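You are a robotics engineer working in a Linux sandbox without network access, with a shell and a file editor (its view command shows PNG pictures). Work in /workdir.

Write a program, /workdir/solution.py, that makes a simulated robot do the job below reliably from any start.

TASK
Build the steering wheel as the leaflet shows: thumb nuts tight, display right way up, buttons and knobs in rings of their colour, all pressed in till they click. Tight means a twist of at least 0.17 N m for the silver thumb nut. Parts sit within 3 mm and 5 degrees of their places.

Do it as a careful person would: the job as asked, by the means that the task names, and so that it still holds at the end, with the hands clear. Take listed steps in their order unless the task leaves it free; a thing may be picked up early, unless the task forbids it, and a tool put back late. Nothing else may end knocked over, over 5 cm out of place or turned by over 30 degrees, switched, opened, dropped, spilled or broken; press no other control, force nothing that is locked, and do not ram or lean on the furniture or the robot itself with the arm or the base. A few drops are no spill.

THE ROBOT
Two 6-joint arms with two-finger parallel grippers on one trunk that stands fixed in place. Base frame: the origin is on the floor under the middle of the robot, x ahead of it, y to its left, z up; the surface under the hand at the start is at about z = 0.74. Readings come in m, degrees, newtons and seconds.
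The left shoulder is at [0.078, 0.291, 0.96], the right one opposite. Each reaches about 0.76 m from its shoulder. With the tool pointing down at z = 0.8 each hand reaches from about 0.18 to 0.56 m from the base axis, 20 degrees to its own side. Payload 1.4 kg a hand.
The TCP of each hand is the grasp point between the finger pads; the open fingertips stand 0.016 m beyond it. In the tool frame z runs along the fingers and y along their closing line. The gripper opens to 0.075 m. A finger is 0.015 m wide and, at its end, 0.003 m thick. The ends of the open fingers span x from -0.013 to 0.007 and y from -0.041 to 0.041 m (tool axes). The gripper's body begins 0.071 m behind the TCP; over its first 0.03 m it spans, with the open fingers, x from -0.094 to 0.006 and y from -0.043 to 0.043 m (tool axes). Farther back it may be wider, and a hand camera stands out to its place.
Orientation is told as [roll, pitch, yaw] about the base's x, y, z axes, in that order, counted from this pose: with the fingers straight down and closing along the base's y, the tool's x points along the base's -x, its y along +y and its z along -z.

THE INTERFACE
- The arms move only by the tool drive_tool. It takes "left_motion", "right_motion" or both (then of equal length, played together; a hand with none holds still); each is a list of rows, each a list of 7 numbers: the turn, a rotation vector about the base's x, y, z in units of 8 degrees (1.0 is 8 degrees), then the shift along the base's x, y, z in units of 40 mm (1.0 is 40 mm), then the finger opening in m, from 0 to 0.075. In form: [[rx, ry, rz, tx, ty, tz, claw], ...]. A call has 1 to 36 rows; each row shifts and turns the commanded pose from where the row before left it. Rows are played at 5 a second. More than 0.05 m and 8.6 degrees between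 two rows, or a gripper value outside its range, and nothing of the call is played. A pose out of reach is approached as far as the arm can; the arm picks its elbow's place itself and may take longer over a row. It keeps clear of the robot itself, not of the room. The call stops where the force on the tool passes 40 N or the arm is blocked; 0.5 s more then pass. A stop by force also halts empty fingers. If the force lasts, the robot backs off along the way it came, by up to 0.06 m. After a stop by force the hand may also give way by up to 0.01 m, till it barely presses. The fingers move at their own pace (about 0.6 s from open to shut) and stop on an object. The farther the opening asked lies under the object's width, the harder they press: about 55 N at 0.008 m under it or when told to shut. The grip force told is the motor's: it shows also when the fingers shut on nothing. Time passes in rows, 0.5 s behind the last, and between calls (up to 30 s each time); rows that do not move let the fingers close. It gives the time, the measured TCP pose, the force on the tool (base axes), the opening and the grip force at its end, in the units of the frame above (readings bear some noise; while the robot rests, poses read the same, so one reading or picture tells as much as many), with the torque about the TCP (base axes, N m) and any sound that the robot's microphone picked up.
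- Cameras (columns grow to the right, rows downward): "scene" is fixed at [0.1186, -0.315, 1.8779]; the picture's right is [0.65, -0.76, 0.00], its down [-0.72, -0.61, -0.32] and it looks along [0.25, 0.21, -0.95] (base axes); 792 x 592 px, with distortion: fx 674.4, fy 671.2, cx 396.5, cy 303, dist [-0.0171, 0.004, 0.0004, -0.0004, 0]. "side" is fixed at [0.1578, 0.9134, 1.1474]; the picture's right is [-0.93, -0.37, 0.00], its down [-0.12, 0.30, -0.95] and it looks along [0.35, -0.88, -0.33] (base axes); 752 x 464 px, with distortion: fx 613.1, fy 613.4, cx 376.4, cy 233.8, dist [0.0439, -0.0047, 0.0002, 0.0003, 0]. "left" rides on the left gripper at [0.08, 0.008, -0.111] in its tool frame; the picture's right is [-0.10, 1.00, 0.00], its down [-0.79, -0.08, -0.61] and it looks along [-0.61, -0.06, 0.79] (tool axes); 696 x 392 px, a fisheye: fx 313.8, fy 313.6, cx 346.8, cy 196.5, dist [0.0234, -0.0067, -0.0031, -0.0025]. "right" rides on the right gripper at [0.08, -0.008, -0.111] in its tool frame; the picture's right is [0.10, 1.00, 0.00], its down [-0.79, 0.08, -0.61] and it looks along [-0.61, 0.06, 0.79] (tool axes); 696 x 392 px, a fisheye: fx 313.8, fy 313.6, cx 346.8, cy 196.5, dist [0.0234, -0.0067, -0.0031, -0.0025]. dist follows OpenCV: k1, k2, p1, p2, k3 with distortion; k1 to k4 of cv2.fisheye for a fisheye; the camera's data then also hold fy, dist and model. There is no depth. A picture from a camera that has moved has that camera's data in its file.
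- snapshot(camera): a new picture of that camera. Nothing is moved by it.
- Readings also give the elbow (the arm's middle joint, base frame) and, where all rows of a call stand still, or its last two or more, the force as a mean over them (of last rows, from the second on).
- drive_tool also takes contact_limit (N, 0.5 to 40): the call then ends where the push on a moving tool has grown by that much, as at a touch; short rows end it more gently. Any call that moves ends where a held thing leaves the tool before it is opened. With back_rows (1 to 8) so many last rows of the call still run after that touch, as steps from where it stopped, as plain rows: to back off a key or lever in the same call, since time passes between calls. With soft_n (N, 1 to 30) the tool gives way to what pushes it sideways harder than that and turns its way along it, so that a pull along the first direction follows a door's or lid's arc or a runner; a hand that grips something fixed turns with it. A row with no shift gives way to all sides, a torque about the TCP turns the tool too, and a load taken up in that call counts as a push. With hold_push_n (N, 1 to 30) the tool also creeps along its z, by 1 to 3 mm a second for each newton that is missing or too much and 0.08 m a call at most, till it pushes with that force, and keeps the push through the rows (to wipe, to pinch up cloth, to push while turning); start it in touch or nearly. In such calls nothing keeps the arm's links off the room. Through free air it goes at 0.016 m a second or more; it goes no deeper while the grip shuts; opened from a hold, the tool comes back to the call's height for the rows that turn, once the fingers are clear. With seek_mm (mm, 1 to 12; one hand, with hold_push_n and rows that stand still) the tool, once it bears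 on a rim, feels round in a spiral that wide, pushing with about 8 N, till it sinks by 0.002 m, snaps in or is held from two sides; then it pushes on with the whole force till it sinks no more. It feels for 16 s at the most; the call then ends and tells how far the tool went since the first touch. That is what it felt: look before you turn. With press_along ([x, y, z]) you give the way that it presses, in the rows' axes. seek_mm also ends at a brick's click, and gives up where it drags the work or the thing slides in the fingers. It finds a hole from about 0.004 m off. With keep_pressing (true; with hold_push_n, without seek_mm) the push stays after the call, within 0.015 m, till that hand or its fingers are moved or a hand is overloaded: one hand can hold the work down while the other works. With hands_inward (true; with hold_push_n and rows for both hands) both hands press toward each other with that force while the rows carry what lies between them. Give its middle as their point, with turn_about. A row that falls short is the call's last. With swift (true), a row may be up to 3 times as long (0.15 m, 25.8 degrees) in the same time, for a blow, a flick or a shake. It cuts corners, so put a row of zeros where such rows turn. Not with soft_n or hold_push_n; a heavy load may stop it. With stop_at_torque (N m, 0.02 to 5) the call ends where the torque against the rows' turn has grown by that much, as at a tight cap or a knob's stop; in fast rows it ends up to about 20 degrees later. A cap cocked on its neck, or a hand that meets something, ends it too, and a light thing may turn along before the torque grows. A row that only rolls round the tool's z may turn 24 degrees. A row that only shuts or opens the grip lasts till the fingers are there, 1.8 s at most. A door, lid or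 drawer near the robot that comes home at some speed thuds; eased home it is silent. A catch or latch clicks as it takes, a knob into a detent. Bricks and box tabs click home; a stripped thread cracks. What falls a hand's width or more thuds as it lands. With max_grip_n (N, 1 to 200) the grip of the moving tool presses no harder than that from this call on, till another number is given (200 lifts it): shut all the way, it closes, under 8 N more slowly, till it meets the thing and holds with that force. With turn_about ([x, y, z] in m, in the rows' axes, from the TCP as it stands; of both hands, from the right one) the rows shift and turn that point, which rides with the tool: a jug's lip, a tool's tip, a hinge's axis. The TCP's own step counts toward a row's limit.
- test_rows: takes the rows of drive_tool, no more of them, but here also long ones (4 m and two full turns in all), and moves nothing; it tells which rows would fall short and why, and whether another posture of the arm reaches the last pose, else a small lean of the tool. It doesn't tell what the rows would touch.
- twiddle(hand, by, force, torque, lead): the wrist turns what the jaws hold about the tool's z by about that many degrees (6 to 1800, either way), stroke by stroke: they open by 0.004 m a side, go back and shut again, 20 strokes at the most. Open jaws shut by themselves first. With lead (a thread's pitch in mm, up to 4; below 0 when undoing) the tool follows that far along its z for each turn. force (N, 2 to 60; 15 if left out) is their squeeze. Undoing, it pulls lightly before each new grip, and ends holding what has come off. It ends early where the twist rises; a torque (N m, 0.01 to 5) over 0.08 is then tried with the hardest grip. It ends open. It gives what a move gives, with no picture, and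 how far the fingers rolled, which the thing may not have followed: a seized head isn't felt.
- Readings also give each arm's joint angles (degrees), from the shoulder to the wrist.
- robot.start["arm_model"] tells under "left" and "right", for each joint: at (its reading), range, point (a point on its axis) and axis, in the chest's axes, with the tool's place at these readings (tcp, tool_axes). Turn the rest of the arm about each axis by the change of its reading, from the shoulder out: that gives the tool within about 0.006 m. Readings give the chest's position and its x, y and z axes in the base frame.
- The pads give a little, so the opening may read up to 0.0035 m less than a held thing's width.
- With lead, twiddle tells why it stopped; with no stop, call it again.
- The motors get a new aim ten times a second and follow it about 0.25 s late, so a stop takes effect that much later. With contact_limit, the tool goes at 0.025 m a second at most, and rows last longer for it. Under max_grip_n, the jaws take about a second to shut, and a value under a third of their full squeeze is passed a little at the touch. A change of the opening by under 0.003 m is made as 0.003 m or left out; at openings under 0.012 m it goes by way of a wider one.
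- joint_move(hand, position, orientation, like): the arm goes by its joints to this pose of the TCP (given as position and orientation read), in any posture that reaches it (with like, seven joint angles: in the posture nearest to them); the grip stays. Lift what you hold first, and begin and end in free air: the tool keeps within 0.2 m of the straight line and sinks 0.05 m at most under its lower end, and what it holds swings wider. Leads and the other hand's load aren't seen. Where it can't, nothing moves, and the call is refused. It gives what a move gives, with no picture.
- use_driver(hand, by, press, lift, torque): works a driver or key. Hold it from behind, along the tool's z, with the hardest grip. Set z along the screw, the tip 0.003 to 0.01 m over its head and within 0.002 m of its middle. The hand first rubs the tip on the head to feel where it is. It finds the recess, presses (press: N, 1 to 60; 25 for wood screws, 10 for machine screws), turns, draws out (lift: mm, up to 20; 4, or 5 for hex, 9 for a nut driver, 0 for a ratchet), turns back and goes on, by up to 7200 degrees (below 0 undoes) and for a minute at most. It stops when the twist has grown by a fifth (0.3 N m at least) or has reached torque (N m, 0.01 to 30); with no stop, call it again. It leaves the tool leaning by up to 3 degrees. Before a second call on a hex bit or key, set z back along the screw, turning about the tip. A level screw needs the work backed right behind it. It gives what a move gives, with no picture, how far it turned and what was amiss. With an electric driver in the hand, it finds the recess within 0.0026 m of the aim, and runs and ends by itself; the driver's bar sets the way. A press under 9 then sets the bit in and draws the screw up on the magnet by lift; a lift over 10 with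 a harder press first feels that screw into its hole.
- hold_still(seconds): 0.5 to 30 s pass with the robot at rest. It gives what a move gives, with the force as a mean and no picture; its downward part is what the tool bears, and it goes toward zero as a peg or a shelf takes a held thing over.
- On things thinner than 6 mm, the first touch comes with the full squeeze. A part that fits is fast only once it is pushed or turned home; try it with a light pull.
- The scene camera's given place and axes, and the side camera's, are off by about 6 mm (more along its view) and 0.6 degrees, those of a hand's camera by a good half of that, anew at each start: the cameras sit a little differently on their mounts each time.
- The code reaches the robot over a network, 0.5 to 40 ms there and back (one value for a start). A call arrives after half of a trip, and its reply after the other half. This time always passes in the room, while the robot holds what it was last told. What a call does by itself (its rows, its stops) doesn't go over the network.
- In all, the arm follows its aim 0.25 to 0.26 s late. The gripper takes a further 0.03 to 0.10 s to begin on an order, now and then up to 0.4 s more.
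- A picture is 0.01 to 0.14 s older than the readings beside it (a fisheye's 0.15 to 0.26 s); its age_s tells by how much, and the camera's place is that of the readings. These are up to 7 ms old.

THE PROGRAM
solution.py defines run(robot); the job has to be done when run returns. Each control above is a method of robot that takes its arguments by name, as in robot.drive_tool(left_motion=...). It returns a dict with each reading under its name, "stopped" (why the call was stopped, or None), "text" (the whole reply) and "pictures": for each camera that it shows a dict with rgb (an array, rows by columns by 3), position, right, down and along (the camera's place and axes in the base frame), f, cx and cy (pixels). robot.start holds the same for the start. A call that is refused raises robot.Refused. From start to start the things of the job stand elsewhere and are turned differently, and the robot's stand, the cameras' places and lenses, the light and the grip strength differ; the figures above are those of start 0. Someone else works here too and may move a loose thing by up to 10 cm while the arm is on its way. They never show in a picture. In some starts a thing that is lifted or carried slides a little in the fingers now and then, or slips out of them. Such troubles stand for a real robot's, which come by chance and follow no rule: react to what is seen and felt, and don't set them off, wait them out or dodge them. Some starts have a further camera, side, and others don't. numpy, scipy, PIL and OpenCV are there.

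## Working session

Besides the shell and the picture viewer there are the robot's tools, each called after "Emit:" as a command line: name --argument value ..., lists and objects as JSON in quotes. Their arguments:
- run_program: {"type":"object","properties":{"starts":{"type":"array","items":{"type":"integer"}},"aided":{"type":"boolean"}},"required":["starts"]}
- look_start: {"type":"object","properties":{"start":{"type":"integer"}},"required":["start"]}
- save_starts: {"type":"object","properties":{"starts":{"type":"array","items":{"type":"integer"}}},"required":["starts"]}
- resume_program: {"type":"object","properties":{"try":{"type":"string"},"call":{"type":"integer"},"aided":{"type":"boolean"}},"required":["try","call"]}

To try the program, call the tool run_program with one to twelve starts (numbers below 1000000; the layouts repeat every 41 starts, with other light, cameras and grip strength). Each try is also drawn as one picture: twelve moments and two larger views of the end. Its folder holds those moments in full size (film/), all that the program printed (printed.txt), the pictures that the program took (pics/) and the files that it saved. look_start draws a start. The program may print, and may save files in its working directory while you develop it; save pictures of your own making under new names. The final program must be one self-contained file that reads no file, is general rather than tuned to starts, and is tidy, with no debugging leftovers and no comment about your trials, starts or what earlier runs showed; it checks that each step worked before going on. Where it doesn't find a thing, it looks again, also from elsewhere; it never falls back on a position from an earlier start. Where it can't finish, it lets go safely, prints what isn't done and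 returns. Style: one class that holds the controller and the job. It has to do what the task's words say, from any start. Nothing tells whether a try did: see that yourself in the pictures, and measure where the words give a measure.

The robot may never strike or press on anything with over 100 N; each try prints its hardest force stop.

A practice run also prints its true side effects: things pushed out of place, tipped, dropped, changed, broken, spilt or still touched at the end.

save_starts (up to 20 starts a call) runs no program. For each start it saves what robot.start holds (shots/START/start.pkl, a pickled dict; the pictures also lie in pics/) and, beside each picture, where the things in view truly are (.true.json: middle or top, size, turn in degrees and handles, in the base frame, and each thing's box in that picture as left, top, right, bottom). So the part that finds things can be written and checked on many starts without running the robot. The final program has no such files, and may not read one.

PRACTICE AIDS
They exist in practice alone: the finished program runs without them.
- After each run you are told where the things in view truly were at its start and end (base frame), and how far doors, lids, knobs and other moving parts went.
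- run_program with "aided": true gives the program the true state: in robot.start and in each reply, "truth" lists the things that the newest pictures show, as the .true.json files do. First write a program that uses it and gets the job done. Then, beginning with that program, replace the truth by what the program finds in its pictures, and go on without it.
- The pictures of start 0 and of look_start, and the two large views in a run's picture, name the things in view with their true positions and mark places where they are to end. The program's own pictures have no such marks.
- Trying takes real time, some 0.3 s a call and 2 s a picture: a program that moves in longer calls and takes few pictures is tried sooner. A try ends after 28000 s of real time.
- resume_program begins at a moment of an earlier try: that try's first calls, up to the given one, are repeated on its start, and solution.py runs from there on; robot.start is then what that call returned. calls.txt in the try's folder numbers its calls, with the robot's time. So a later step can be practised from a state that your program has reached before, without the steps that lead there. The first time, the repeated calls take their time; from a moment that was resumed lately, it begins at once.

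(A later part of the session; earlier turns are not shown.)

```bash
cd /workdir; dev/M 027 49 459 461 471 473 482 486 cols=3 w=520; cat src/p4_arm.py
```

```text
# ---------------------------------------------------------------- the arms

TOOL_DOWN = np.diag([-1.0, 1.0, -1.0, 1.0])
UPPER_ARM, FOREARM, FOREARM_BEND = 0.264, math.hypot(0.245, 0.06), math.atan2(0.06, 0.245)
LINKS = ((shift(), "z"), (shift(0.02), "y"), (shift(z=UPPER_ARM), "y"), (shift(0.245, 0, 0.06), "y"), (shift(0.074), "z"), (shift(), "x"))
WRIST_TO_TOOL = pose((0.1663, 0, -0.044), [[0, 0, 1], [0, 1, 0], [-1, 0, 0]])
LOWEST_ANGLES = np.radians([-100, -80, -58, -84, -80, -114])
HIGHEST_ANGLES = np.radians([100, 110, 62, 84, 80, 114])
GIVE = 1 / np.array([290.0, 290.0, 190.0, 25.0, 25.0, 25.0])  # radians for each N m
PAD = np.array([0.0, 0.0, 9 * MM])
FINGER_TIPS = np.array([(x, y, z) for x, z in ((7, 15), (4.5, 16), (-6, 13.3), (-17.4, 0.3)) for y in (3, -3)]) * MM
WIDE_OPEN, SPARE = 0.075, 0.013


def side_of(hand):
    return 1.0 if hand == "left" else -1.0


def other(hand):
    return HANDS[hand == "left"]


def shoulder_of(hand):
    return np.array([0.06, 0.3 * side_of(hand), 0.96])


def tool_pose(position, yaw, pitch, roll=0.0):
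    """A tool that points down; with a positive pitch its fingers lean away from its camera, and roll tilts their closing line."""
    return pose(position) @ spin("z", yaw) @ spin("x", roll) @ spin("y", -pitch) @ TOOL_DOWN


def arm_pose(hand, angles, stand=0.0):
    """The tool's pose at these joint angles, and a point and the direction of each joint's axis; stand shifts the whole arm."""
    T, axes = pose(shoulder_of(hand) + stand), []
    for (link, axis), angle in zip(LINKS, np.degrees(angles).T):
        T = T @ link @ spin(axis, angle)
        axes.append((T[..., :3, 3], T[..., :3, "xyz".index(axis)]))
    return T @ WRIST_TO_TOOL, axes


def arm_angles(hand, poses, stand=0.0):
    """The joint angles for one tool pose or many; beyond its reach the arm is stretched."""
    wrist = poses @ inverse(WRIST_TO_TOOL)
    x, y, z = np.moveaxis(wrist[..., :3, 3] - shoulder_of(hand) - stand, -1, 0)
    swing = np.arctan2(y, x)
    cos, sin = np.cos(swing)[..., None], np.sin(swing)[..., None]
    out = cos * wrist[..., 0, :3] + sin * wrist[..., 1, :3]
    across = cos * wrist[..., 1, :3] - sin * wrist[..., 0, :3]
    up = wrist[..., 2, :3]
    lean, dip = np.arcsin(np.clip(across[..., 0], -1, 1)), np.arctan2(-up[..., 0], out[..., 0])
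    roll = np.arctan2(-across[..., 2], across[..., 1])
    far, high = np.hypot(x, y) - 0.02 - 0.074 * np.cos(dip), z + 0.074 * np.sin(dip)
    bend = np.arccos(np.clip((far ** 2 + high ** 2 - UPPER_ARM ** 2 - FOREARM ** 2) / (2 * UPPER_ARM * FOREARM), -1, 1))
    lift = np.arctan2(far, high) - np.arctan2(FOREARM * np.sin(bend), UPPER_ARM + FOREARM * np.cos(bend))
    elbow = bend + FOREARM_BEND - math.pi / 2
    return np.stack([swing, lift, elbow, dip - lift - elbow, lean, roll], -1)


def joint_effects(axes, point):
    """How each joint moves and turns a point that rides on the tool."""
    return np.array([np.r_[np.cross(axis, point - origin), axis] for origin, axis in axes]).T


def joint_room(angles):
    """Degrees to the nearest limit of a joint."""
    return np.degrees(np.minimum(angles - LOWEST_ANGLES, HIGHEST_ANGLES - angles).min(-1))


def told_tool(reply, hand):
    matrix = Rotation.from_euler("xyz", reply[hand + "_orientation"], degrees=True).as_matrix()
    return pose(reply[hand + "_position"], matrix) @ TOOL_DOWN


def finger_edges(opening):
    """The outlines of the fingers as their own camera sees them."""
    outline = np.array([(7, 22.1, -48), (7, 18, -38), (7, 11.2, -22), (7, 6.7, -10), (7, 4.65, 3), (7, 2.8, 13), (7, 1.2, 14.7),
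                        (4.5, 0, 15.5), (-5.8, 0, 13), (-17.4, 0.1, 0), (-36.1, 1.4, -20)]) * MM + (0, opening / 2, 0)
    return [{"kind": "mark", "points": points, "contrast": (-0.7, -0.7, 0), "spacing": 0.008}
            for points in (outline, outline[::-1] * (1, -1, 1))]


def gripper_solids(opening):
    finger = np.array([(7, 0, 16), (-4, 0, 16), (7, 2.5, 16), (-4, 2.5, 16), (7, 0, -62), (7, 28, -62), (-75, 0, -62), (-75, 26, -62)])
    finger = finger + (0, opening / 2 / MM, 0)
    return [solid(finger), solid(finger * (1, -1, 1)), prism(rectangle(-94, 12, -70, 70), -90, -56)]


def link_solids(axes):
    """The upper arm, the forearm and the wrist, from the joints' axes."""
    joints = [axes[index][0] / MM for index in (1, 2, 3, 4)]
    return [solid(np.concatenate([ball(50, 0)[::3] / MM + end for end in ends])) for ends in zip(joints, joints[1:])]


def gripper_points(opening):
    """Points on the fingers' tips, on the rest of the fingers, and on the gripper's body, its camera and the wrist."""
    half = opening / 2 / MM
    sections = ((15, 2, 3), (13, -6, 3), (7, -11, 4), (0, -17, 5), (-5, -22, 6), (-10, -26, 7), (-16, -32, 9), (-22, -38, 11),
                (-30, -48, 14), (-38, -58, 18), (-46, -73, 23), (-55, -90, 28))
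    fingers = np.array([(x, side * (half + y), z) for z, back, thick in sections for side in (1, -1)
                        for x, y in ((7, 0), (7, thick), ((7 + back) / 2, thick), (back, 0), (back, thick / 2))]) * MM
    body = [(x, y, z) for x in (-94, -40, 12) for y in (-45, -15, 15, 45) for z in (-62, -88)] + [(-94, 0, -105), (-115, 0, -165)]
    body += [(x, y, z) for x, y in circle(-44, 0, 32, 8) for z in (-115, -155, -200)]
    body += [(x, y, z) for x in (70, 103) for y in (-22, 0, 22) for z in (-104, -137)] + [(15, 0, -120), (45, 0, -120)]
    return fingers[fingers[:, 2] > 0], fingers[fingers[:, 2] <= 0], np.array(body) * MM


def opening_for(poses, widths, spare=SPARE):
    """How far to open for these holds; less at a slant, where the lower finger needs the room."""
    return np.minimum(widths + spare * (1 - 0.8 * abs(poses[..., 2, 1])), WIDE_OPEN)


def touching(leans):
    """These leans of the tool, shifted so that its shut fingers touch the origin from above."""
    tips = carry(leans, FINGER_TIPS)
    weights = np.exp(-tips[..., 2:] / MM)
    return pose(-(tips * weights).sum(1) / weights.sum(1)) @ leans


def box_around(points, yaw=0.0, faces=()):
    """The planes of an eight-sided column up to the top of these points, cut by further faces."""
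    angles = np.radians(yaw + 45 * np.arange(8))
    normals = np.array([*np.stack([np.cos(angles), np.sin(angles), np.zeros(8)], 1), UP, *faces])
    return {"planes": np.column_stack([normals, -(points @ normals.T).max(0)]), "middle": points.mean(0),
            "size": np.linalg.norm(points - points.mean(0), axis=1).max()}


def clearance(poses, points, boxes, enough=0.05):
    """For each of many poses, how far these points that ride on it stay off the boxes."""
    gaps = np.full(len(poses), enough)
    extent = np.linalg.norm(points, axis=1).max()
    for box in boxes:
        near = np.linalg.norm(poses[:, :3, 3] - box["middle"], axis=1) < box["size"] + extent + enough
        planes = (box["planes"] @ poses[near]).astype(np.float32)
        heights = planes[..., :3] @ points.T.astype(np.float32) + planes[..., 3:]
        gaps[near] = np.minimum(gaps[near], heights.max(1).min(1))
    return gaps


def gap_to_spikes(poses, opening, spikes):
    """For each of many tool poses, how far the fingers' roots, the gripper's body and its camera stay off these points."""
    points, roots = carry(inverse(poses), spikes)[:, :, None] / MM, opening / 2 / MM + 18
    low, high = np.array([[(-60, -roots, -62), (5, roots, -42)], [(-94, -45, -88), (12, 45, -62)], [(-74, -30, -200), (-14, 30, -88)],
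                          [(-14, -10, -128), (70, 10, -112)], [(70, -22, -137), (103, 22, -104)]]).swapaxes(0, 1)
    return np.maximum(low - points, points - high).max(3).min((1, 2)) * MM


def lowest(poses, points):
    return (poses[:, 2, :3] @ points.T).min(1) + poses[:, 2, 3]


MIDDLE_ANGLES = arm_angles("left", tool_pose(shoulder_of("left") + (0.33, 0, -0.13), 0, 0))
ROBOT_FRONT = 0.16
ROBOT_BOXES = [box_around(at_height(rectangle(-0.2, ROBOT_FRONT, -0.45, 0.45), 0.862)), box_around(at_height(circle(0, 0, 0.06), 1.6))]
ROBOT_BOXES += [box_around(at_height(circle(*shoulder_of(hand)[:2], 0.075), 1.03)) for hand in HANDS]
```

View /workdir/v/a.png

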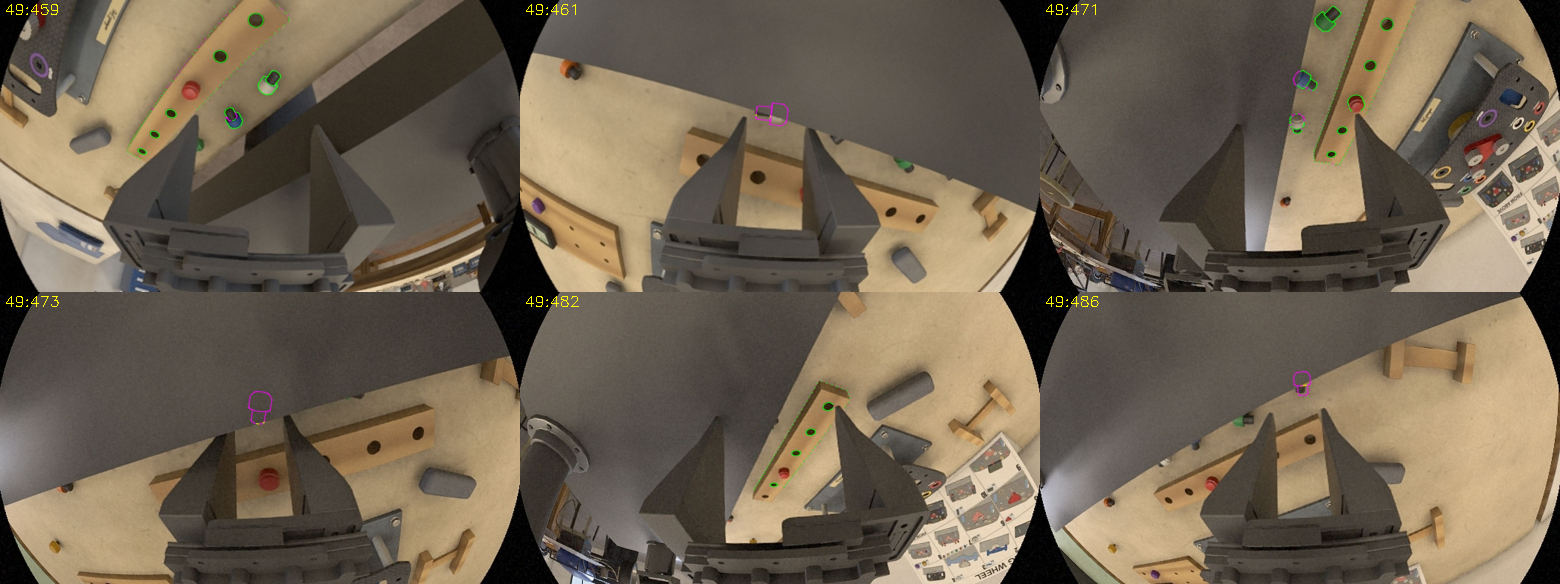

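```bash
cd /workdir; dev/K 027 3 25 50 190; dev/K 027 3 515 526 190;  dev/K 027 3 560 585 190; dev/K 027 3 668 683 190; dev/K 027 3 720 737 190
```

```text
[25] spot l paddle bar 0.91 p0.97 e0.88 r0 [293 159 762 -100 0] | true [292 155 764] y-99 t0 bel-true [0.5 3.6 -0.] y-100 t0
[25] search -> ['missing']
[25] ==== white button aside t64
[25] plan -> right cost 2.68 tool [658 -27 757 12 44 4] rel pitch 96 w25.5 ROUGH -4 83
[28] see r right fingers ok 0.44/0.44  
[30] see r right fingers ok 0.65/0.65  
[32] see r right fingers ok 0.42/0.42  
[34] see r right fingers ok 0.64/0.64  
[36] see r right fingers ok 0.70/0.70  
[38] see r right fingers ok 0.66/0.66  
[49] TROUBLE in inspect the white button is not where it was
[49] recover 
[50] ==== right grip aside t114
[50] plan -> right cost 0.95 tool [614 -86 767 -10 28 0] rel pitch 28 w28.0 relay
[515] seen_at_seat -> (([-0.3, 0.2, -1.4, 1.3, 0.2, 0.]), '| true [523 -83 803] y173 t0 bel-true [1.4 -1.7 -0.7] y-90 t0')
[515] ==== blue button t1049
[515] plan -> right cost 3.54 tool [252 -125 759 132 38 -12] rel pitch 123 w19.4 ROUGH 12 14
[517] see r rack ok 0.72/0.72  
[517] spot r blue button 0.87 p0.89 e0.95 r0 [253 -150 749 -2 90] | true [252 -147 749] y-67 t90 bel-true [0.8 -2.7 -0.] y-2 t90
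[519] see r rack NO 0.48/0.48  
[519] spot r blue button 0.55 p0.74 e0.48 r1 [249 -153 749 121 73] | true [252 -147 749] y-67 t90 bel-true [-3. -5.7 -0.3] y121 t73
[519] see r green button NO 0.02/0.03  | true [213 -211 749] y53 t90 bel-true [2.2 28.8 -0.1] y124 t90
[519] plan -> right cost 1.76 tool [249 -153 757 -59 -29 0] rel pitch 102 w18.0 relay
[521] see r blue button ok 0.53/0.53  | true [252 -147 749] y-67 t90 bel-true [-2.8 -4.3 -0.2] y121 t62
[523] see r blue button ok 0.72/0.73  | true [252 -147 749] y-67 t90 bel-true [-3.5 -3.8 -0.3] y79 t75
[525] TROUBLE in pick the fingers met something beside the blue button
[525] recover 
[526] ==== yellow button t1079
[526] plan -> left cost 0.44 tool [388 117 756 62 -32 0] rel pitch 58 w18.0 seat
[560] seen_at_seat -> (([0. , 0. , -0. , 1.8, 0.7, 0.1]), '| true [559 -79 803] y134 t0 bel-true [0.9 -2. -0.8] y-90 t0')
[560] ==== orange button t1142
[560] plan -> left cost 2.18 tool [561 31 758 -48 30 0] rel pitch 103 w18.2 ROUGH 1 3
[572] TROUBLE in inspect the orange button is not where it was
[572] recover 
[573] ==== red button t1168
[573] plan -> left cost 1.55 tool [618 215 760 -40 23 0] rel pitch 50 w18.0 relay
[584] TROUBLE in inspect the red button is not where it was
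[584] recover 
[585] ==== green button t1189
[585] plan -> right cost 2.37 tool [215 -184 757 60 -16 8] rel pitch 107 w18.6 ROUGH -8 8
[668] ==== orange button t1342
[668] search ['orange button']
[670] spot s orange button 0.41 p0.56 e0.45 r0 [552 -213 811 134 90] | true [245 -283 749] y1 t90 bel-true [307.8 69.7 62.1] y134 t90
[670] search -> ['missing']
[670] plan -> right cost 1.49 tool [555 -215 820 -48 8 0] rel pitch 98 w18.0 relay
[672] spot r orange button 0.47 p0.62 e0.52 r0 [551 -208 811 179 90] | true [245 -283 749] y1 t90 bel-true [306. 74.5 62.1] y179 t90
[675] see r orange button NO 0.38/0.38  | true [245 -283 749] y1 t90 bel-true [306. 74.5 62.1] y53 t90
[675] spot r orange button 0.45 p0.60 e0.50 r0 [554 -204 811 -12 90] | true [245 -283 749] y1 t90 bel-true [308.8 78.9 62.1] y-12 t90
[675] plan -> right cost 1.42 tool [555 -208 820 -70 0 0] rel pitch 90 w18.0 relay
[678] see r orange button ok 0.47/0.48  | true [245 -283 749] y1 t90 bel-true [308.8 79.2 62.1] y-37 t84
[680] see r orange button NO 0.39/0.40  | true [245 -283 749] y1 t90 bel-true [308.8 79.2 62.1] y-37 t84
[682] see r orange button NO 0.41/0.41  | true [245 -283 749] y1 t90 bel-true [308.8 79.2 62.1] y-37 t84
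[682] TROUBLE in approach the orange button does not show under the fingers
[682] recover 
[683] ==== red button t1375
[683] search ['red button']
[720] ==== red button t1461
[720] plan -> right cost 2.27 tool [539 -46 820 120 0 -8] rel pitch 91 w18.1 ROUGH 8 -4
[723] spot r red button 0.46 p0.62 e0.49 r0 [544 -51 811 120 90] | true [329 -213 749] y-47 t73 bel-true [215.1 161.7 62.1] y120 t90
[726] see r red button NO 0.30/0.32  | true [329 -213 749] y-47 t73 bel-true [215.1 161.7 62.1] y124 t90
[726] spot r red button 0.49 p0.68 e0.46 r0 [538 -42 811 123 90] | true [329 -213 749] y-47 t73 bel-true [209.1 170.8 62.1] y123 t90
[726] plan -> right cost 2.28 tool [539 -46 820 120 0 -8] rel pitch 91 w18.2 ROUGH 8 -4
[729] see r red button ok 0.61/0.62  | true [329 -213 749] y-47 t73 bel-true [209.8 170.4 61.9] y43 t91
[732] see r red button ok 0.55/0.56  | true [329 -213 749] y-47 t73 bel-true [210.1 170.3 61.8] y47 t92
[736] TROUBLE in pick the fingers did not shut on the red button
[736] recover 
[737] GIVE UP blue button
[737] GIVE UP orange button
[737] GIVE UP red button
[737] ==== purple knob t1494
[737] plan -> right cost 0.01 tool [418 -460 771 -18 8 0] rel pitch 8 w22.0 seat
```

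```bash
cd /workdir; dev/L 027 3 516 526 200; dev/K 027 3 657 668 170;  dev/M 027 3 517 519 521 523 670 672 cols=3 w=520
```

```text
[516] d r n12 t1054 [244 -137 825 73 9 0] e137 F [1.5 0.7 -0.1] tz -0.02 w74.5 g0 
[517] see r rack ok 0.72/0.72 n201 [-0.5 1.4 -0.8 0.1 0. 0.2] sd [3.6 3.6 3.2 0.6 0.6 0.6] 
[517] spot r blue button 0.87 p0.89 e0.95 r0 [253 -150 749 -2 90] | true [252 -147 749] y-67 t90 bel-true [0.8 -2.7 -0.] y-2 t90
[518] d r n14 t1058 [231 -142 825 -5 10 0] e141 F [1.5 1.2 -0.8] tz 0.02 w74.5 g0 
[519] see r rack NO 0.48/0.48 n258 [-0. -2.2 -1.3 -0. 0.2 -0.4] sd [3.7 3.3 3.2 0.5 0.6 0.5] 
[519] spot r blue button 0.55 p0.74 e0.48 r1 [249 -153 749 121 73] | true [252 -147 749] y-67 t90 bel-true [-3. -5.7 -0.3] y121 t73
[519] see r green button NO 0.02/0.03 n116 [-7.4 -5.2 -2. -2.1 2.5 0.2] sd [2.9 3.2 1.3 6.6 7.1 3.2] | true [213 -211 749] y53 t90 bel-true [2.2 28.8 -0.1] y124 t90
[519] plan -> right cost 1.76 tool [249 -153 757 -59 -29 0] rel pitch 102 w18.0 relay
[520] d r n12 t1066 [250 -154 801 -58 -28 0] e141 F [-0.7 0.5 0.6] tz 0.01 w30.8 g0 
[521] see r blue button ok 0.53/0.53 n118 [1.2 2. 0. 14.9 0.1 16.3] sd [4.2 2.8 1.6 4.2 5.6 3.1] | true [252 -147 749] y-67 t90 bel-true [-2.8 -4.3 -0.2] y121 t62
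[522] d r n23 t1072 [252 -153 777 -39 -40 -1] e123 {'contact_limit': 15} F [-1. 0.2 0.7] tz 0.04 w30.8 g0 
[523] see r blue button ok 0.72/0.73 n137 [-1.4 1.1 0.2 6.1 -21.9 -3.5] sd [3.3 1.7 1.7 3.6 4.6 1.6] | true [252 -147 749] y-67 t90 bel-true [-3.5 -3.8 -0.3] y79 t75
[524] d r n15 t1076 [245 -150 771 -36 -28 0] e130 {'contact_limit': 15} F [-0.2 0.1 -0.5] tz 0.02 w30.8 g0 
[525] d r n6 t1078 [241 -150 766 -35 -29 -1] e130 {'contact_limit': 15} F [1.1 -3.9 11.4] tz -0.11 w30.8 g0 
[525] TROUBLE in pick the fingers met something beside the blue button
[525] recover 
[526] d r n6 t1079 [247 -150 798 -36 -27 0] e129 F [0.3 0.7 -0.5] tz -0.02 w30.8 g0 
[526] ==== yellow button t1079
[526] plan -> left cost 0.44 tool [388 117 756 62 -32 0] rel pitch 58 w18.0 seat
[657] seen_at_seat -> (([0. , 0. , 0.5, 0.1, -0.2, 0.]), '| true [549 -242 803] y-169 t0 bel-true [2.2 -2.2 -0.3] y-90 t0')
[657] ==== blue button t1313
[657] plan -> right cost 2.29 tool [247 -149 759 -36 -11 0] rel pitch 86 w18.0 relay
[659] see r rack ok 0.94  
[659] spot r blue button 0.83 p0.88 e0.88 r1 [250 -154 749 153 73] | true [248 -152 749] y-125 t90 bel-true [1.7 -2. -0.3] y153 t73
[661] see r rack NO 0.48/0.48  
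[661] see r blue button ok 0.68/0.69  | true [248 -152 749] y-125 t90 bel-true [1.5 -1.8 -0.4] y159 t77
[661] plan -> right cost 1.62 tool [249 -153 757 -30 -21 0] rel pitch 98 w18.0 relay
[663] see r blue button ok 0.84/0.84  | true [248 -152 749] y-125 t90 bel-true [1.4 -1.9 -0.4] y134 t84
[665] see r blue button ok 0.82/0.82  | true [248 -152 749] y-125 t90 bel-true [1.4 -1.8 -0.5] y115 t86
[667] d r n6 [244 -152 765 -34 -13 0] e138 {'contact_limit': 15} F [0.3 -0.3 -0.7] w30.8 g0 row 5: TOUCH 
[667] TROUBLE in pick the fingers met something beside the blue button
[667] recover 
[668] ==== orange button t1342
[668] search ['orange button']
```

View /workdir/v/a.png

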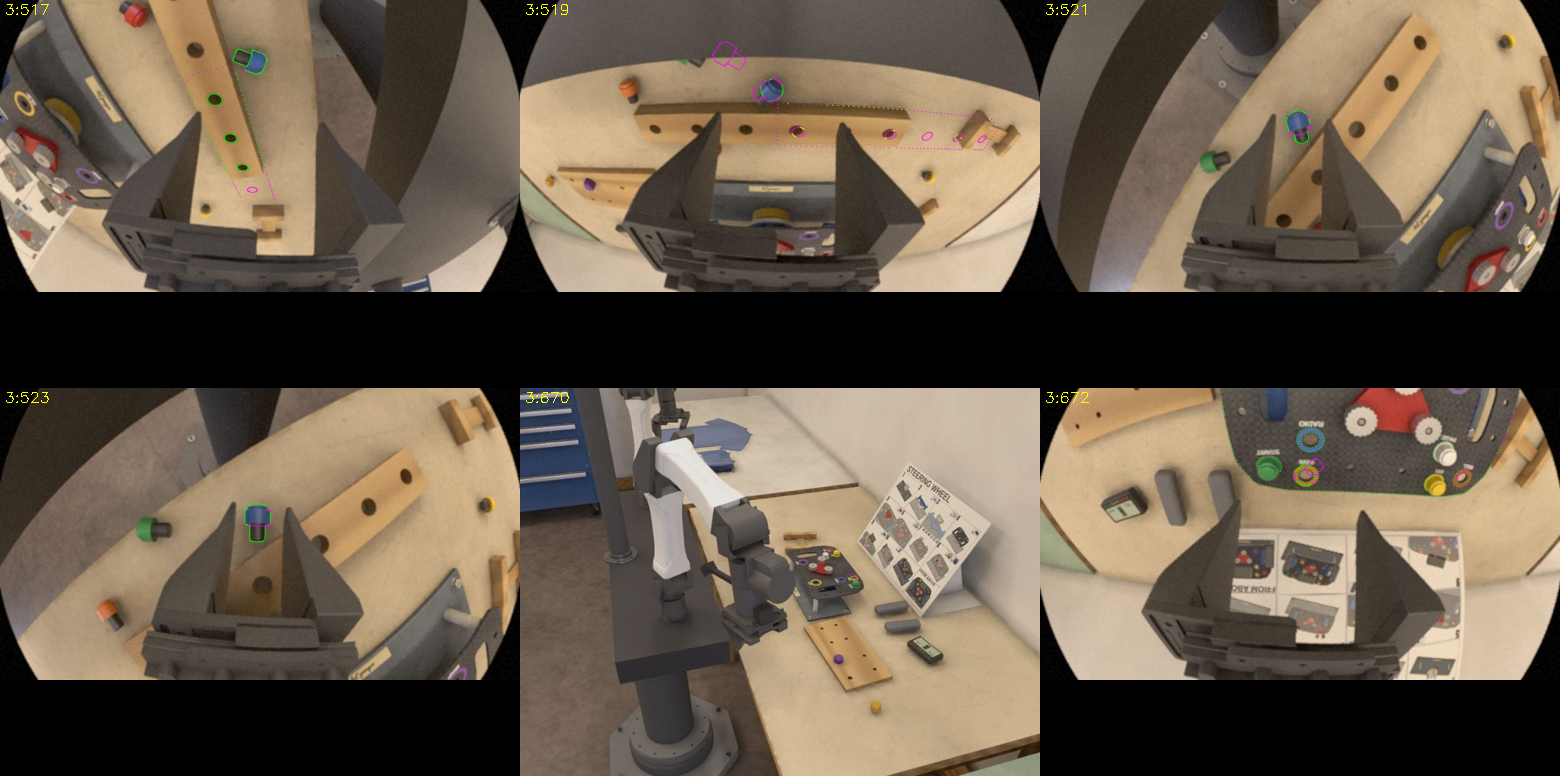

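```bash
cd /workdir; cat src/p6_find.py; dev/K 027 3 0 25 150 | grep spot
```

```text
# ---------------------------------------------------------------- finding things by their colours
# A tint is the logarithm of brightness, of red over green and of green over blue, less those of the bench.

TINT_AXES = np.array([[1 / 3, 1, 0], [1 / 3, -1, 1], [1 / 3, 0, -1]], np.float32)
TINTS = {"bench": ((-0.1, 0, 0), (0.35, 0.04, 0.06)), "wood": ((-0.2, 0.17, 0.22), (0.3, 0.07, 0.1)),
         "white": ((0.12, -0.075, -0.17), (0.3, 0.05, 0.07)), "grey": ((-0.6, -0.14, -0.28), (0.3, 0.08, 0.12)),
         "black": ((-1.1, -0.07, -0.19), (0.3, 0.08, 0.12)), "screen": ((0, -0.2, -0.06), (0.35, 0.06, 0.09)),
         "red": ((-0.75, 0.95, -0.08), (0.35, 0.25, 0.15)), "yellow": ((-0.5, 0.14, 0.88), (0.35, 0.1, 0.25)),
         "green": ((-0.68, -0.69, 0.33), (0.35, 0.25, 0.2)),
         "orange": ((-0.53, 0.51, 0.44), (0.35, 0.14, 0.18)), "blue": ((-0.57, -0.45, -0.73), (0.35, 0.16, 0.2)),
         "purple": ((-0.59, 0.38, -0.95), (0.35, 0.18, 0.28))}
IN_SOCKET, SOCKET_ODDS = -1, 1.25
GRID_STEP = 3 * MM
GRID = np.stack(np.meshgrid(np.arange(-0.05, 0.95, GRID_STEP), np.arange(-0.9, 0.7, GRID_STEP), [TABLE]), -1)[:, :, 0]


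def seen_at(view, image, points):
    """What an image of the view holds at these points of the room."""
    return sample(image, to_pixels(view["picture"], carry(inverse(view["camera"]), points)))


def tints_of(view):
    tints = np.log(view["image"] + 0.03) @ TINT_AXES
    points = GRID[40:-60:4, 70:-60:4]
    samples = seen_at(view, tints, points).reshape(-1, 3)
    areas = seen_at(view, view["open"], points).ravel() / np.linalg.norm(points.reshape(-1, 3) - view["camera"][:3, 3], axis=1) ** 3
    bench = np.array([-0.55, 0.13, 0.3])
    for width in (2.0, 1.5, 1.0, 0.7, 0.5, 0.5):
        weights = areas * np.exp(-0.5 * (((samples - bench) / (width * np.array([0.3, 0.04, 0.06]))) ** 2).sum(1)) + 1e-30
        bench = weights @ samples / weights.sum()
    return tints - bench.astype(np.float32)


def colours_of(view):
    """For each colour, an image of how surely each pixel shows it."""
    if "colours" not in view:
        tints = tints_of(view)
        likeness = {name: np.exp(-0.5 * (((tints - mean) / width) ** 2).sum(2)) for name, (mean, width) in TINTS.items()}
        total = sum(likeness.values()) + 0.01
        maps = {name: (view["open"] * image / total).astype(np.float32) for name, image in likeness.items()}
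        maps["dark"] = np.clip(-2.5 * tints[..., 0] - 0.6, 0, 1) * (maps["grey"] + maps["black"] + maps["bench"] + maps["white"])
        maps["paper"] = maps["white"] + maps["grey"] / 2
        maps["rubber"] = maps["grey"] + maps["black"]
        golden = np.clip((cv2.GaussianBlur(tints[..., 1], (0, 0), 1.0) - 0.09) / 0.06, 0, 1) / 2
        maps["gold"], maps["yellow"] = maps["yellow"] * (0.5 + golden), maps["yellow"] * (1 - golden)
        view["colours"] = maps
    return view["colours"]


def paint_score(view, item, poses, floors, grounds):
    """How well a view shows a thing's colours at these poses, on floors of these heights and colours."""
    def project(points, frames=poses):
        points = carry(frames, points)
        return to_pixels(view["picture"], carry(inverse(view["camera"]), points)), points[..., 2] > floors[:, None]

    colours, matching, seen, whole = colours_of(view), 0.0, 1e-6, 1e-6
    for points, colour, weight in item["paint"]:
        pixels, showing = project(points)
        weights = showing * weight / len(points)
        matching += (sample(colours[colour], pixels) * weights).sum(1)
        seen, whole = seen + (sample(view["open"], pixels) * weights).sum(1), whole + weights.sum(1)
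    pixels, _ = project(item["halo"], facing(item, poses, view["camera"][:3, 3]))
    around, ground = sample(view["open"], pixels).sum(1) + 1e-6, sample(colours["bench"], pixels).sum(1)
    for colour in set(grounds) - {"bench"}:
        ground += sample(colours[colour], pixels).sum(1) * (grounds == colour)
    spill = sample(colours[item["paint"][0][1]], pixels).sum(1) / around
    in_sight = np.minimum(np.minimum(seen / whole, around / pixels.shape[1]) / 0.55, 1.0)
    return (matching / seen - spill) * np.minimum(0.5 + ground / around, 1.0) * in_sight ** 0.7


def bench_top(view):
    """The cells of the grid that lie well within the bench's outline in a view of all of it."""
    bench = cv2.morphologyEx((seen_at(view, colours_of(view)["bench"], GRID) > 0.5).astype(np.uint8), cv2.MORPH_OPEN, np.ones((5, 5)))
    top = cv2.fillConvexPoly(np.zeros_like(bench), cv2.convexHull(np.argwhere(bench)[:, ::-1].astype(np.int32)), 1) if bench.any() else bench
    return cv2.erode(top, np.ones((9, 9)))


def blobs(view, item, size, near, screens):
    """The places a little over the bench behind which a patch of the thing's colour and size shows."""
    points, cells = GRID + 0.012 * UP, size / GRID_STEP
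    flat = seen_at(view, colours_of(view)[item["paint"][0][1]], points)
    flat = cv2.morphologyEx(flat, cv2.MORPH_TOPHAT, np.ones((int(1.8 * cells) | 1,) * 2))
    strength = cv2.GaussianBlur(flat, (0, 0), 0.35 * cells) - cv2.GaussianBlur(flat, (0, 0), 0.9 * cells)
    peaks = (strength >= cv2.dilate(strength, np.ones((int(cells) | 1,) * 2))) & (strength > 0.04)
    if near is not None:
        peaks &= np.linalg.norm(points[..., :2] - near[0][:2], axis=2) < near[1] + size
    if view["name"] == "scene":
        strength *= np.maximum(bench_top(view), 0.0 if "seat" in item else 0.4)
    places = points[peaks & (strength > 0)][np.argsort(-strength[peaks & (strength > 0)])]
    for planes in screens:
        places = places[~hidden(view["camera"][:3, 3], places, planes, 0.0)]
    return places[:12]


def top_under(point, tops):
    """The height and the colour of what lies under a point."""
    found = [(T[2, 3] + height * MM, colour) for T, (outline, height, colour) in tops
             if cv2.pointPolygonTest(outline.astype(np.float32), tuple(carry(inverse(T), point)[:2] / MM), False) >= 0]
    return max(found, default=(TABLE, "bench"))


def first_guesses(view, item, places, tops):
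    """A thing in all its rests and turns on the lines of sight to these places: pose, floor, its colour, and rest."""
    eye, guesses = view["camera"][:3, 3], []
    for place, (rest, resting) in itertools.product(places, enumerate(item["rests"])):
        centre = carry(resting, middle_of(item))
        yaws = (0,) if is_round(item) and abs(resting[2, 2]) > 0.99 else ANY_TURN
        for floor in {TABLE, *(T[2, 3] + top[1] * MM for T, top in tops)}:
            point = eye + (place - eye) * (floor + centre[2] - eye[2]) / (place[2] - eye[2])
            height, ground = top_under(point, tops)
            if height == floor and ground not in item.get("unseen_on", ()):
                guesses += [(shift(*point[:2], floor) @ spin("z", yaw) @ shift(*-centre[:2]) @ resting,
                             floor, item.get("ground", ground), rest) for yaw in yaws]
    return guesses


def sightings(view, item, tops=(), sockets=(), near=None, screens=()):
    """The likeliest poses of a thing in a view, best first: it rests on the bench or on a top, or stands in a socket."""
    middle, size = middle_of(item), np.linalg.norm(item["halo"] - item["halo"].mean(0), axis=1).mean()
    guesses = first_guesses(view, item, blobs(view, item, size, near, screens), tops)
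    guesses += [(T, T[2, 3], top_under(T[:3, 3], tops)[1], IN_SOCKET) for T in sockets]
    if not guesses:
        return []
    poses, floors, grounds, rests = (np.array(column) for column in zip(*guesses))
    axes = np.concatenate([np.zeros((1, 3)), np.eye(3), -np.eye(3)])
    rounds = [(np.array(list(itertools.product(np.linspace(-0.7, 0.7, 5 if size > 0.06 else 0), np.linspace(-0.7, 0.7, 5), [0]))
                        + [(0, 0, 0)]), 0.1)]
    rounds += [(axes * stride, min(0.04 / stride, 0.7)) for stride in np.geomspace(0.25, 0.02, 16)]
    for (moves, alike), keep in zip(rounds, np.geomspace(240, 30, len(rounds)).astype(int)):
        tried = np.repeat(poses[:, None], len(moves), axis=1)
        pivots, free = poses[:, :3, :3] @ middle, (rests != IN_SOCKET) | (moves.max() < 0.06)
        across = unit((poses[:, :3, 1] - poses[:, :3, 2] / 100) * (1, 1, 0))
        for index, (x, y, yaw) in enumerate(moves):
            twist = turn(UP * yaw)
            tried[free, index, :3, :3] = twist @ poses[free, :3, :3]
            tried[free, index, :3, 3] += (pivots - pivots @ twist.T + size * (x * np.cross(across, UP) + y * across))[free]
        scores = paint_score(view, item, tried.reshape(-1, 4, 4), floors.repeat(len(moves)), grounds.repeat(len(moves)))
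        scores = scores.reshape(len(poses), -1) * np.array(item["odds"] + [SOCKET_ODDS])[rests, None]
        order = np.argsort(-scores.max(1))[:2 * keep]
        poses, scores = tried[order, scores.argmax(1)[order]], scores.max(1)[order]
        floors, grounds, rests = floors[order], grounds[order], rests[order]
        centres = poses[:, :3, :3] @ middle + poses[:, :3, 3]
        same = (np.linalg.norm(centres[:, None] - centres, axis=2) < size / 3) & (rests[:, None] == rests)
        same &= np.einsum("aij,bij->ab", poses[:, :3, :3], poses[:, :3, :3]) > 1 + 2 * math.cos(alike)
        order = np.flatnonzero(~np.tril(same, -1).any(1))[:keep]
        poses, scores, floors, grounds, rests = poses[order], scores[order], floors[order], grounds[order], rests[order]
    return [{"pose": T, "paint": score, "rest": rest} for T, score, rest in zip(poses, scores, rests) if score > 0.25]
[3] spot s tray 0.80 p0.85 e0.90 r0 [451 -422 740 -86 0] 
[3] spot s leaflet 0.78 p0.83 e0.88 r0 [705 -132 743 -91 60] 
[3] spot s jig 0.44 p0.53 e0.65 r0 [490 -138 740 -90 0] 
[3] spot s clamp plate 0.94 p0.97 e0.95 r0 [299 -370 740 -179 0] | true [297 -367 744] y-179 t0 bel-true [1.8 4.8 0.] y-179 t0
[3] spot s spacer 0.65 p0.67 e0.93 r0 [599 -219 740 -112 0] | true [587 -221 747] y-112 t0 bel-true [4.6 5.2 0.] y-112 t0
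[3] spot s purple knob 1.04 p1.04 e1.02 r-1 [419 -454 752 -93 0] | true [416 -458 755] y-86 t0 bel-true [3.1 3.6 -0.] y-93 t0
[3] spot s left grip 0.83 p0.92 e0.90 r0 [626 -383 748 -7 0] 
[3] spot s gold knob 0.82 p0.82 e1.01 r0 [441 -614 748 -11 0] | true [439 -616 751] y74 t0 bel-true [2.3 1.5 0.] y-11 t0
[3] spot s right grip 0.81 p0.93 e0.86 r0 [621 -81 748 170 0] 
[3] spot s display 0.51 p0.70 e0.70 r0 [636 -484 748 104 0] | true [630 -486 752] y104 t0 bel-true [5.6 2.4 0.] y104 t0
[3] spot s red button 0.43 p0.51 e0.67 r1 [627 217 749 140 73] | true [329 -213 749] y-47 t73 bel-true [297.6 430. -0.3] y140 t73
[18] spot l wheel plate 0.51 p0.62 e0.65 r0 [493 117 762 -105 0] | true [523 98 764] y-104 t0 bel-true [-19.2 15.7 -0.] y-105 t0
[18] spot l white button 0.43 p0.50 e0.69 r0 [664 -26 749 143 90] | true [353 -267 749] y-71 t90 bel-true [311. 241.6 0.] y143 t90
[20] spot l orange button 0.41 p0.42 e0.95 r1 [566 23 749 -45 73] | true [245 -283 749] y1 t90 bel-true [321. 305.7 -0.3] y-45 t73
[23] spot l rack 0.50 p0.77 e0.31 r0 [291 -19 740 90 0] 
[23] spot l thumb nut 1 0.90 p0.90 e1.02 r0 [377 -37 740 -1 0] | true [376 -41 746] y-34 t0 bel-true [1.5 4.5 0.3] y-1 t0
[23] spot l yellow button 0.84 p0.85 e0.98 r0 [383 88 749 87 90] | true [381 86 749] y-117 t90 bel-true [2.3 2.4 -0.] y87 t90
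[23] spot l blue button 0.80 p0.85 e0.88 r0 [255 -138 749 136 90] | true [252 -147 749] y-67 t90 bel-true [2.6 9.1 -0.] y136 t90
[23] spot l thumb nut 2 0.78 p0.78 e1.02 r0 [384 -119 740 12 0] | true [383 -125 746] y-38 t0 bel-true [0.7 6. 0.3] y12 t0
[23] spot l thumb nut 3 0.60 p0.60 e1.02 r0 [379 -211 740 -4 0] | true [379 -220 746] y73 t0 bel-true [-0.1 9.1 0.3] y-4 t0
[23] spot l green button 0.49 p0.58 e0.69 r0 [216 -199 749 -154 90] | true [213 -211 749] y53 t90 bel-true [3. 11.8 -0.] y-154 t90
[25] spot l paddle bar 0.91 p0.97 e0.88 r0 [293 159 762 -100 0] | true [292 155 764] y-99 t0 bel-true [0.5 3.6 -0.] y-100 t0
```

```bash
cd /workdir; cat src/p3_vision.py
```

```text
# ---------------------------------------------------------------- pictures

def to_pixels(picture, points):
    """Pixels of points that are given in the camera's frame."""
    x, y, z = np.moveaxis(np.asarray(points, float), -1, 0)
    k = picture.get("dist", np.zeros(5))
    if picture.get("model") == "fisheye":
        radius = np.hypot(x, y) + 1e-12
        angle = np.minimum(np.arctan2(radius, z), 1.45)
        a2 = angle * angle
        scale = angle * (1 + a2 * (k[0] + a2 * (k[1] + a2 * (k[2] + a2 * k[3])))) / radius
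        u, v = x * scale, y * scale
    else:
        a, b = x / np.maximum(z, 1e-3), y / np.maximum(z, 1e-3)
        r2 = np.minimum(a * a + b * b, 2.0)
        scale = 1 + r2 * (k[0] + r2 * (k[1] + r2 * k[4]))
        u = a * scale + 2 * k[2] * a * b + k[3] * (r2 + 2 * a * a)
        v = b * scale + k[2] * (r2 + 2 * b * b) + 2 * k[3] * a * b
    return np.stack([picture["f"] * u + picture["cx"], picture.get("fy", picture["f"]) * v + picture["cy"]], -1)


def told_camera(picture):
    return pose(picture["position"], np.array([picture["right"], picture["down"], picture["along"]], float).T)


def in_picture(picture, pixels, border=3):
    rows, columns = picture["rgb"].shape[:2]
    u, v = pixels[..., 0], pixels[..., 1]
    inside = (u > border) & (v > border) & (u < columns - 1 - border) & (v < rows - 1 - border)
    if picture.get("model") == "fisheye":
        inside &= np.hypot(u - picture["cx"], v - picture["cy"]) < 0.485 * columns - border
    return inside


def sample(image, pixels):
    flat = pixels.reshape(pixels.shape[0], -1, 2).astype(np.float32)
    values = cv2.remap(image, flat[..., 0], flat[..., 1], cv2.INTER_LINEAR, borderMode=cv2.BORDER_REPLICATE)
    return values.reshape(pixels.shape[:-1] + image.shape[2:])


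def along_loop(loop, spacing):
    """Evenly spaced points on a closed polygon, and their directions."""
    edges = np.roll(loop, -1, axis=0) - loop
    lengths = np.linalg.norm(edges, axis=1)
    ends = np.cumsum(lengths)
    count = max(int(ends[-1] / spacing), 8)
    run = (np.arange(count) + 0.5) * ends[-1] / count
    which = np.searchsorted(ends, run)
    directions = edges[which] / lengths[which, None]
    return loop[which] + directions * (run - ends[which] + lengths[which])[:, None], directions


def hidden(eye, points, planes, margin):
    """Which points lie behind the convex solid with these planes, grown by margin."""
    room = margin - planes[:, :3] @ eye - planes[:, 3]
    slope = (points - eye) @ planes[:, :3].T
    with np.errstate(divide="ignore", invalid="ignore"):
        crossing = room / slope
    enter = np.where(slope < 0, crossing, 0.0).max(1)
    leave = np.where(slope >= 0, crossing, np.inf).min(1)
    distance = np.linalg.norm(points - eye, axis=1)
    return (enter < leave) & (enter < 1 - 2.5 * max(margin, 0) / distance)


def visible_edges(shape, eye):
    """Points on the edges of a shape that an eye (in its frame) sees: place, direction and contrast."""
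    found = []
    for feature in shape:
        kind, corners = feature["kind"], feature["points"]
        if feature["contrast"] is None:
            continue
        spacing = np.linalg.norm(corners.mean(0) - eye) * feature["spacing"]
        if kind == "solid":
            look = unit(corners.mean(0) - eye)
            across = unit(np.cross(look, np.eye(3)[np.argmin(abs(look))]))
            rays = corners - eye
            flat = np.stack([rays @ across, rays @ np.cross(across, look)], 1) / np.maximum(rays @ look, 1e-3)[:, None]
            points, directions = along_loop(corners[ConvexHull(flat).vertices], spacing)
        else:
            points, directions = along_loop(corners, spacing)
            if np.cross(corners, np.roll(corners, -1, axis=0)).sum(0) @ (eye - corners.mean(0)) < 0:
                continue
            if kind == "wall":
                facing = np.einsum("ij,ij->i", np.cross(directions, UP), eye - points) > 0
                points = points - np.outer(facing * feature["depth"], UP)
        keep = np.ones(len(points), bool)
        for other in shape:
            if other["kind"] == "solid" and other is not feature:
                keep &= ~hidden(eye, points, other["planes"], -0.4 * MM)
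        found.append((points[keep], directions[keep], np.broadcast_to(feature["contrast"], (keep.sum(), 2, 3))))
    if not found:
        return np.zeros((0, 3)), np.zeros((0, 3)), np.zeros((0, 2, 3))
    return tuple(np.concatenate(column) for column in zip(*found))


def edge_table(view, shape, T, screens, reach):
    """Searches across each visible edge of a shape at pose T for steps of the expected contrast.

    Gives how each edge point moves across its edge with the pose and with a swelling of all outlines
    (pixels), and the offsets and weights of the steps that were found.
    """
    picture, to_camera = view["picture"], inverse(view["camera"])
    eye = view["camera"][:3, 3]
    points, directions, contrast = visible_edges(shape, carry(inverse(T), eye))
    points, directions = carry(T, points), directions @ T[:3, :3].T
    pixels = to_pixels(picture, carry(to_camera, points))
    keep = in_picture(picture, pixels, 4)
    for planes in screens:
        keep &= ~hidden(eye, points, planes, 1.2 * MM)
    points, directions, contrast, pixels = points[keep], directions[keep], contrast[keep], pixels[keep]
    if len(points) < 6:
        return None
    rate = np.stack([to_pixels(picture, carry(to_camera, points + 1e-5 * axis)) - pixels for axis in np.eye(3)], 2) / 1e-5
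    tangent = unit(np.einsum("ijk,ik->ij", rate, directions))
    outward = np.stack([-tangent[:, 1], tangent[:, 0]], 1)
    push = np.einsum("ij,ijk->ik", outward, rate)
    jacobian = np.column_stack([push, np.cross(points - T[:3, 3], push), np.ones(len(points))])
    run = np.arange(-reach - 2, reach + 3)
    spots = pixels[:, None] + run[None, :, None] * outward[:, None]
    colours = sum(sample(view["image"], spots + side * tangent[:, None]) for side in (-1.2, 0, 1.2)) / 3
    steepness = np.linalg.norm(colours[:, 2:] - colours[:, :-2], axis=2)
    before, here, after = steepness[:, :-2], steepness[:, 1:-1], steepness[:, 2:]
    peak = (here > before) & (here >= after) & in_picture(picture, spots[:, 2:-2], 2)
    offsets = run[2:-2] + np.clip(0.5 * (before - after) / np.minimum(before - 2 * here + after, -1e-9), -0.5, 0.5)
    logs = np.log(colours + 0.04)
    strength = np.einsum("ijk,ilk->ijl", logs[:, :-4] - logs[:, 4:], contrast).max(2)
    weights = peak * np.clip(1.4 * strength - 0.4, 0, 1)
    return {"jacobian": jacobian, "offsets": offsets, "weights": weights, "points": points,
            "pixels": pixels, "outward": outward, "keep": keep}


def settle_edges(table, prior, lag, widths):
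    """The pose step that lays the edges on their likeliest steps, in ever narrower windows."""
    jacobian, step = table["jacobian"], np.zeros(7)
    swelling = np.diag([0, 0, 0, 0, 0, 0, 1.0])
    for width in widths:
        misses = table["offsets"] - (jacobian @ step)[:, None]
        belief = table["weights"] * np.exp(-0.5 * (misses / width) ** 2)
        total = belief.sum(1)
        trust = total / (total + 0.15)
        aims = (belief * table["offsets"]).sum(1) / (total + 1e-9)
        weight = trust / max(width, 1.0) ** 2
        information = jacobian.T @ (jacobian * weight[:, None]) + swelling
        step = np.linalg.solve(information + np.pad(prior, (0, 1)), jacobian.T @ (weight * aims) + np.r_[prior @ lag, 0])
    information = information[:6, :6] - np.outer(information[:6, 6], information[6, :6]) / information[6, 6]
    return step[:6], information, trust


def fit_shape(view, shape, T, spread, screens=(), reach=8, start=None):
    """Fits a shape to a picture; T is where it is expected, and spread the covariance of that.

    Gives the pose, what the picture tells of it, and the share of the edge points that were found.
    """
    prior = inverse(spread)
    fitted = T if start is None else start
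    for span in (reach, max(reach // 2, 3), 3):
        table = edge_table(view, shape, fitted, screens, span)
        if table is None:
            return {"pose": T, "information": np.zeros((6, 6)), "share": 0.0, "count": 0}
        widths = np.geomspace(max(span / 2.5, 0.8), 0.8, 6)
        step, information, trust = settle_edges(table, prior, step_between(fitted, T), widths)
        fitted = nudge(fitted, step)
    return {"pose": fitted, "information": information, "share": float(trust.mean() / 0.85), "count": len(trust)}


def make_view(picture, camera, solids=()):
    """A picture with its camera's pose, and a mask of the pixels that these solids leave open."""
    image = np.asarray(picture["rgb"], np.float32) / 255
    mask = in_picture(picture, np.stack(np.indices(image.shape[:2])[::-1], -1)).astype(np.float32)
    for body in solids:
        corners = carry(inverse(camera), body["points"])
        points = np.linspace(corners[:, None], corners[None], 6).reshape(-1, 3)
        if (points[:, 2] > 0.02).any():
            pixels = to_pixels(picture, points[points[:, 2] > 0.02])
            cv2.fillConvexPoly(mask, cv2.convexHull(np.clip(pixels, -5000, 5000).round().astype(np.int32)), 0)
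    return {"picture": picture, "camera": camera, "open": mask, "image": cv2.GaussianBlur(image, (0, 0), 0.6)}
```

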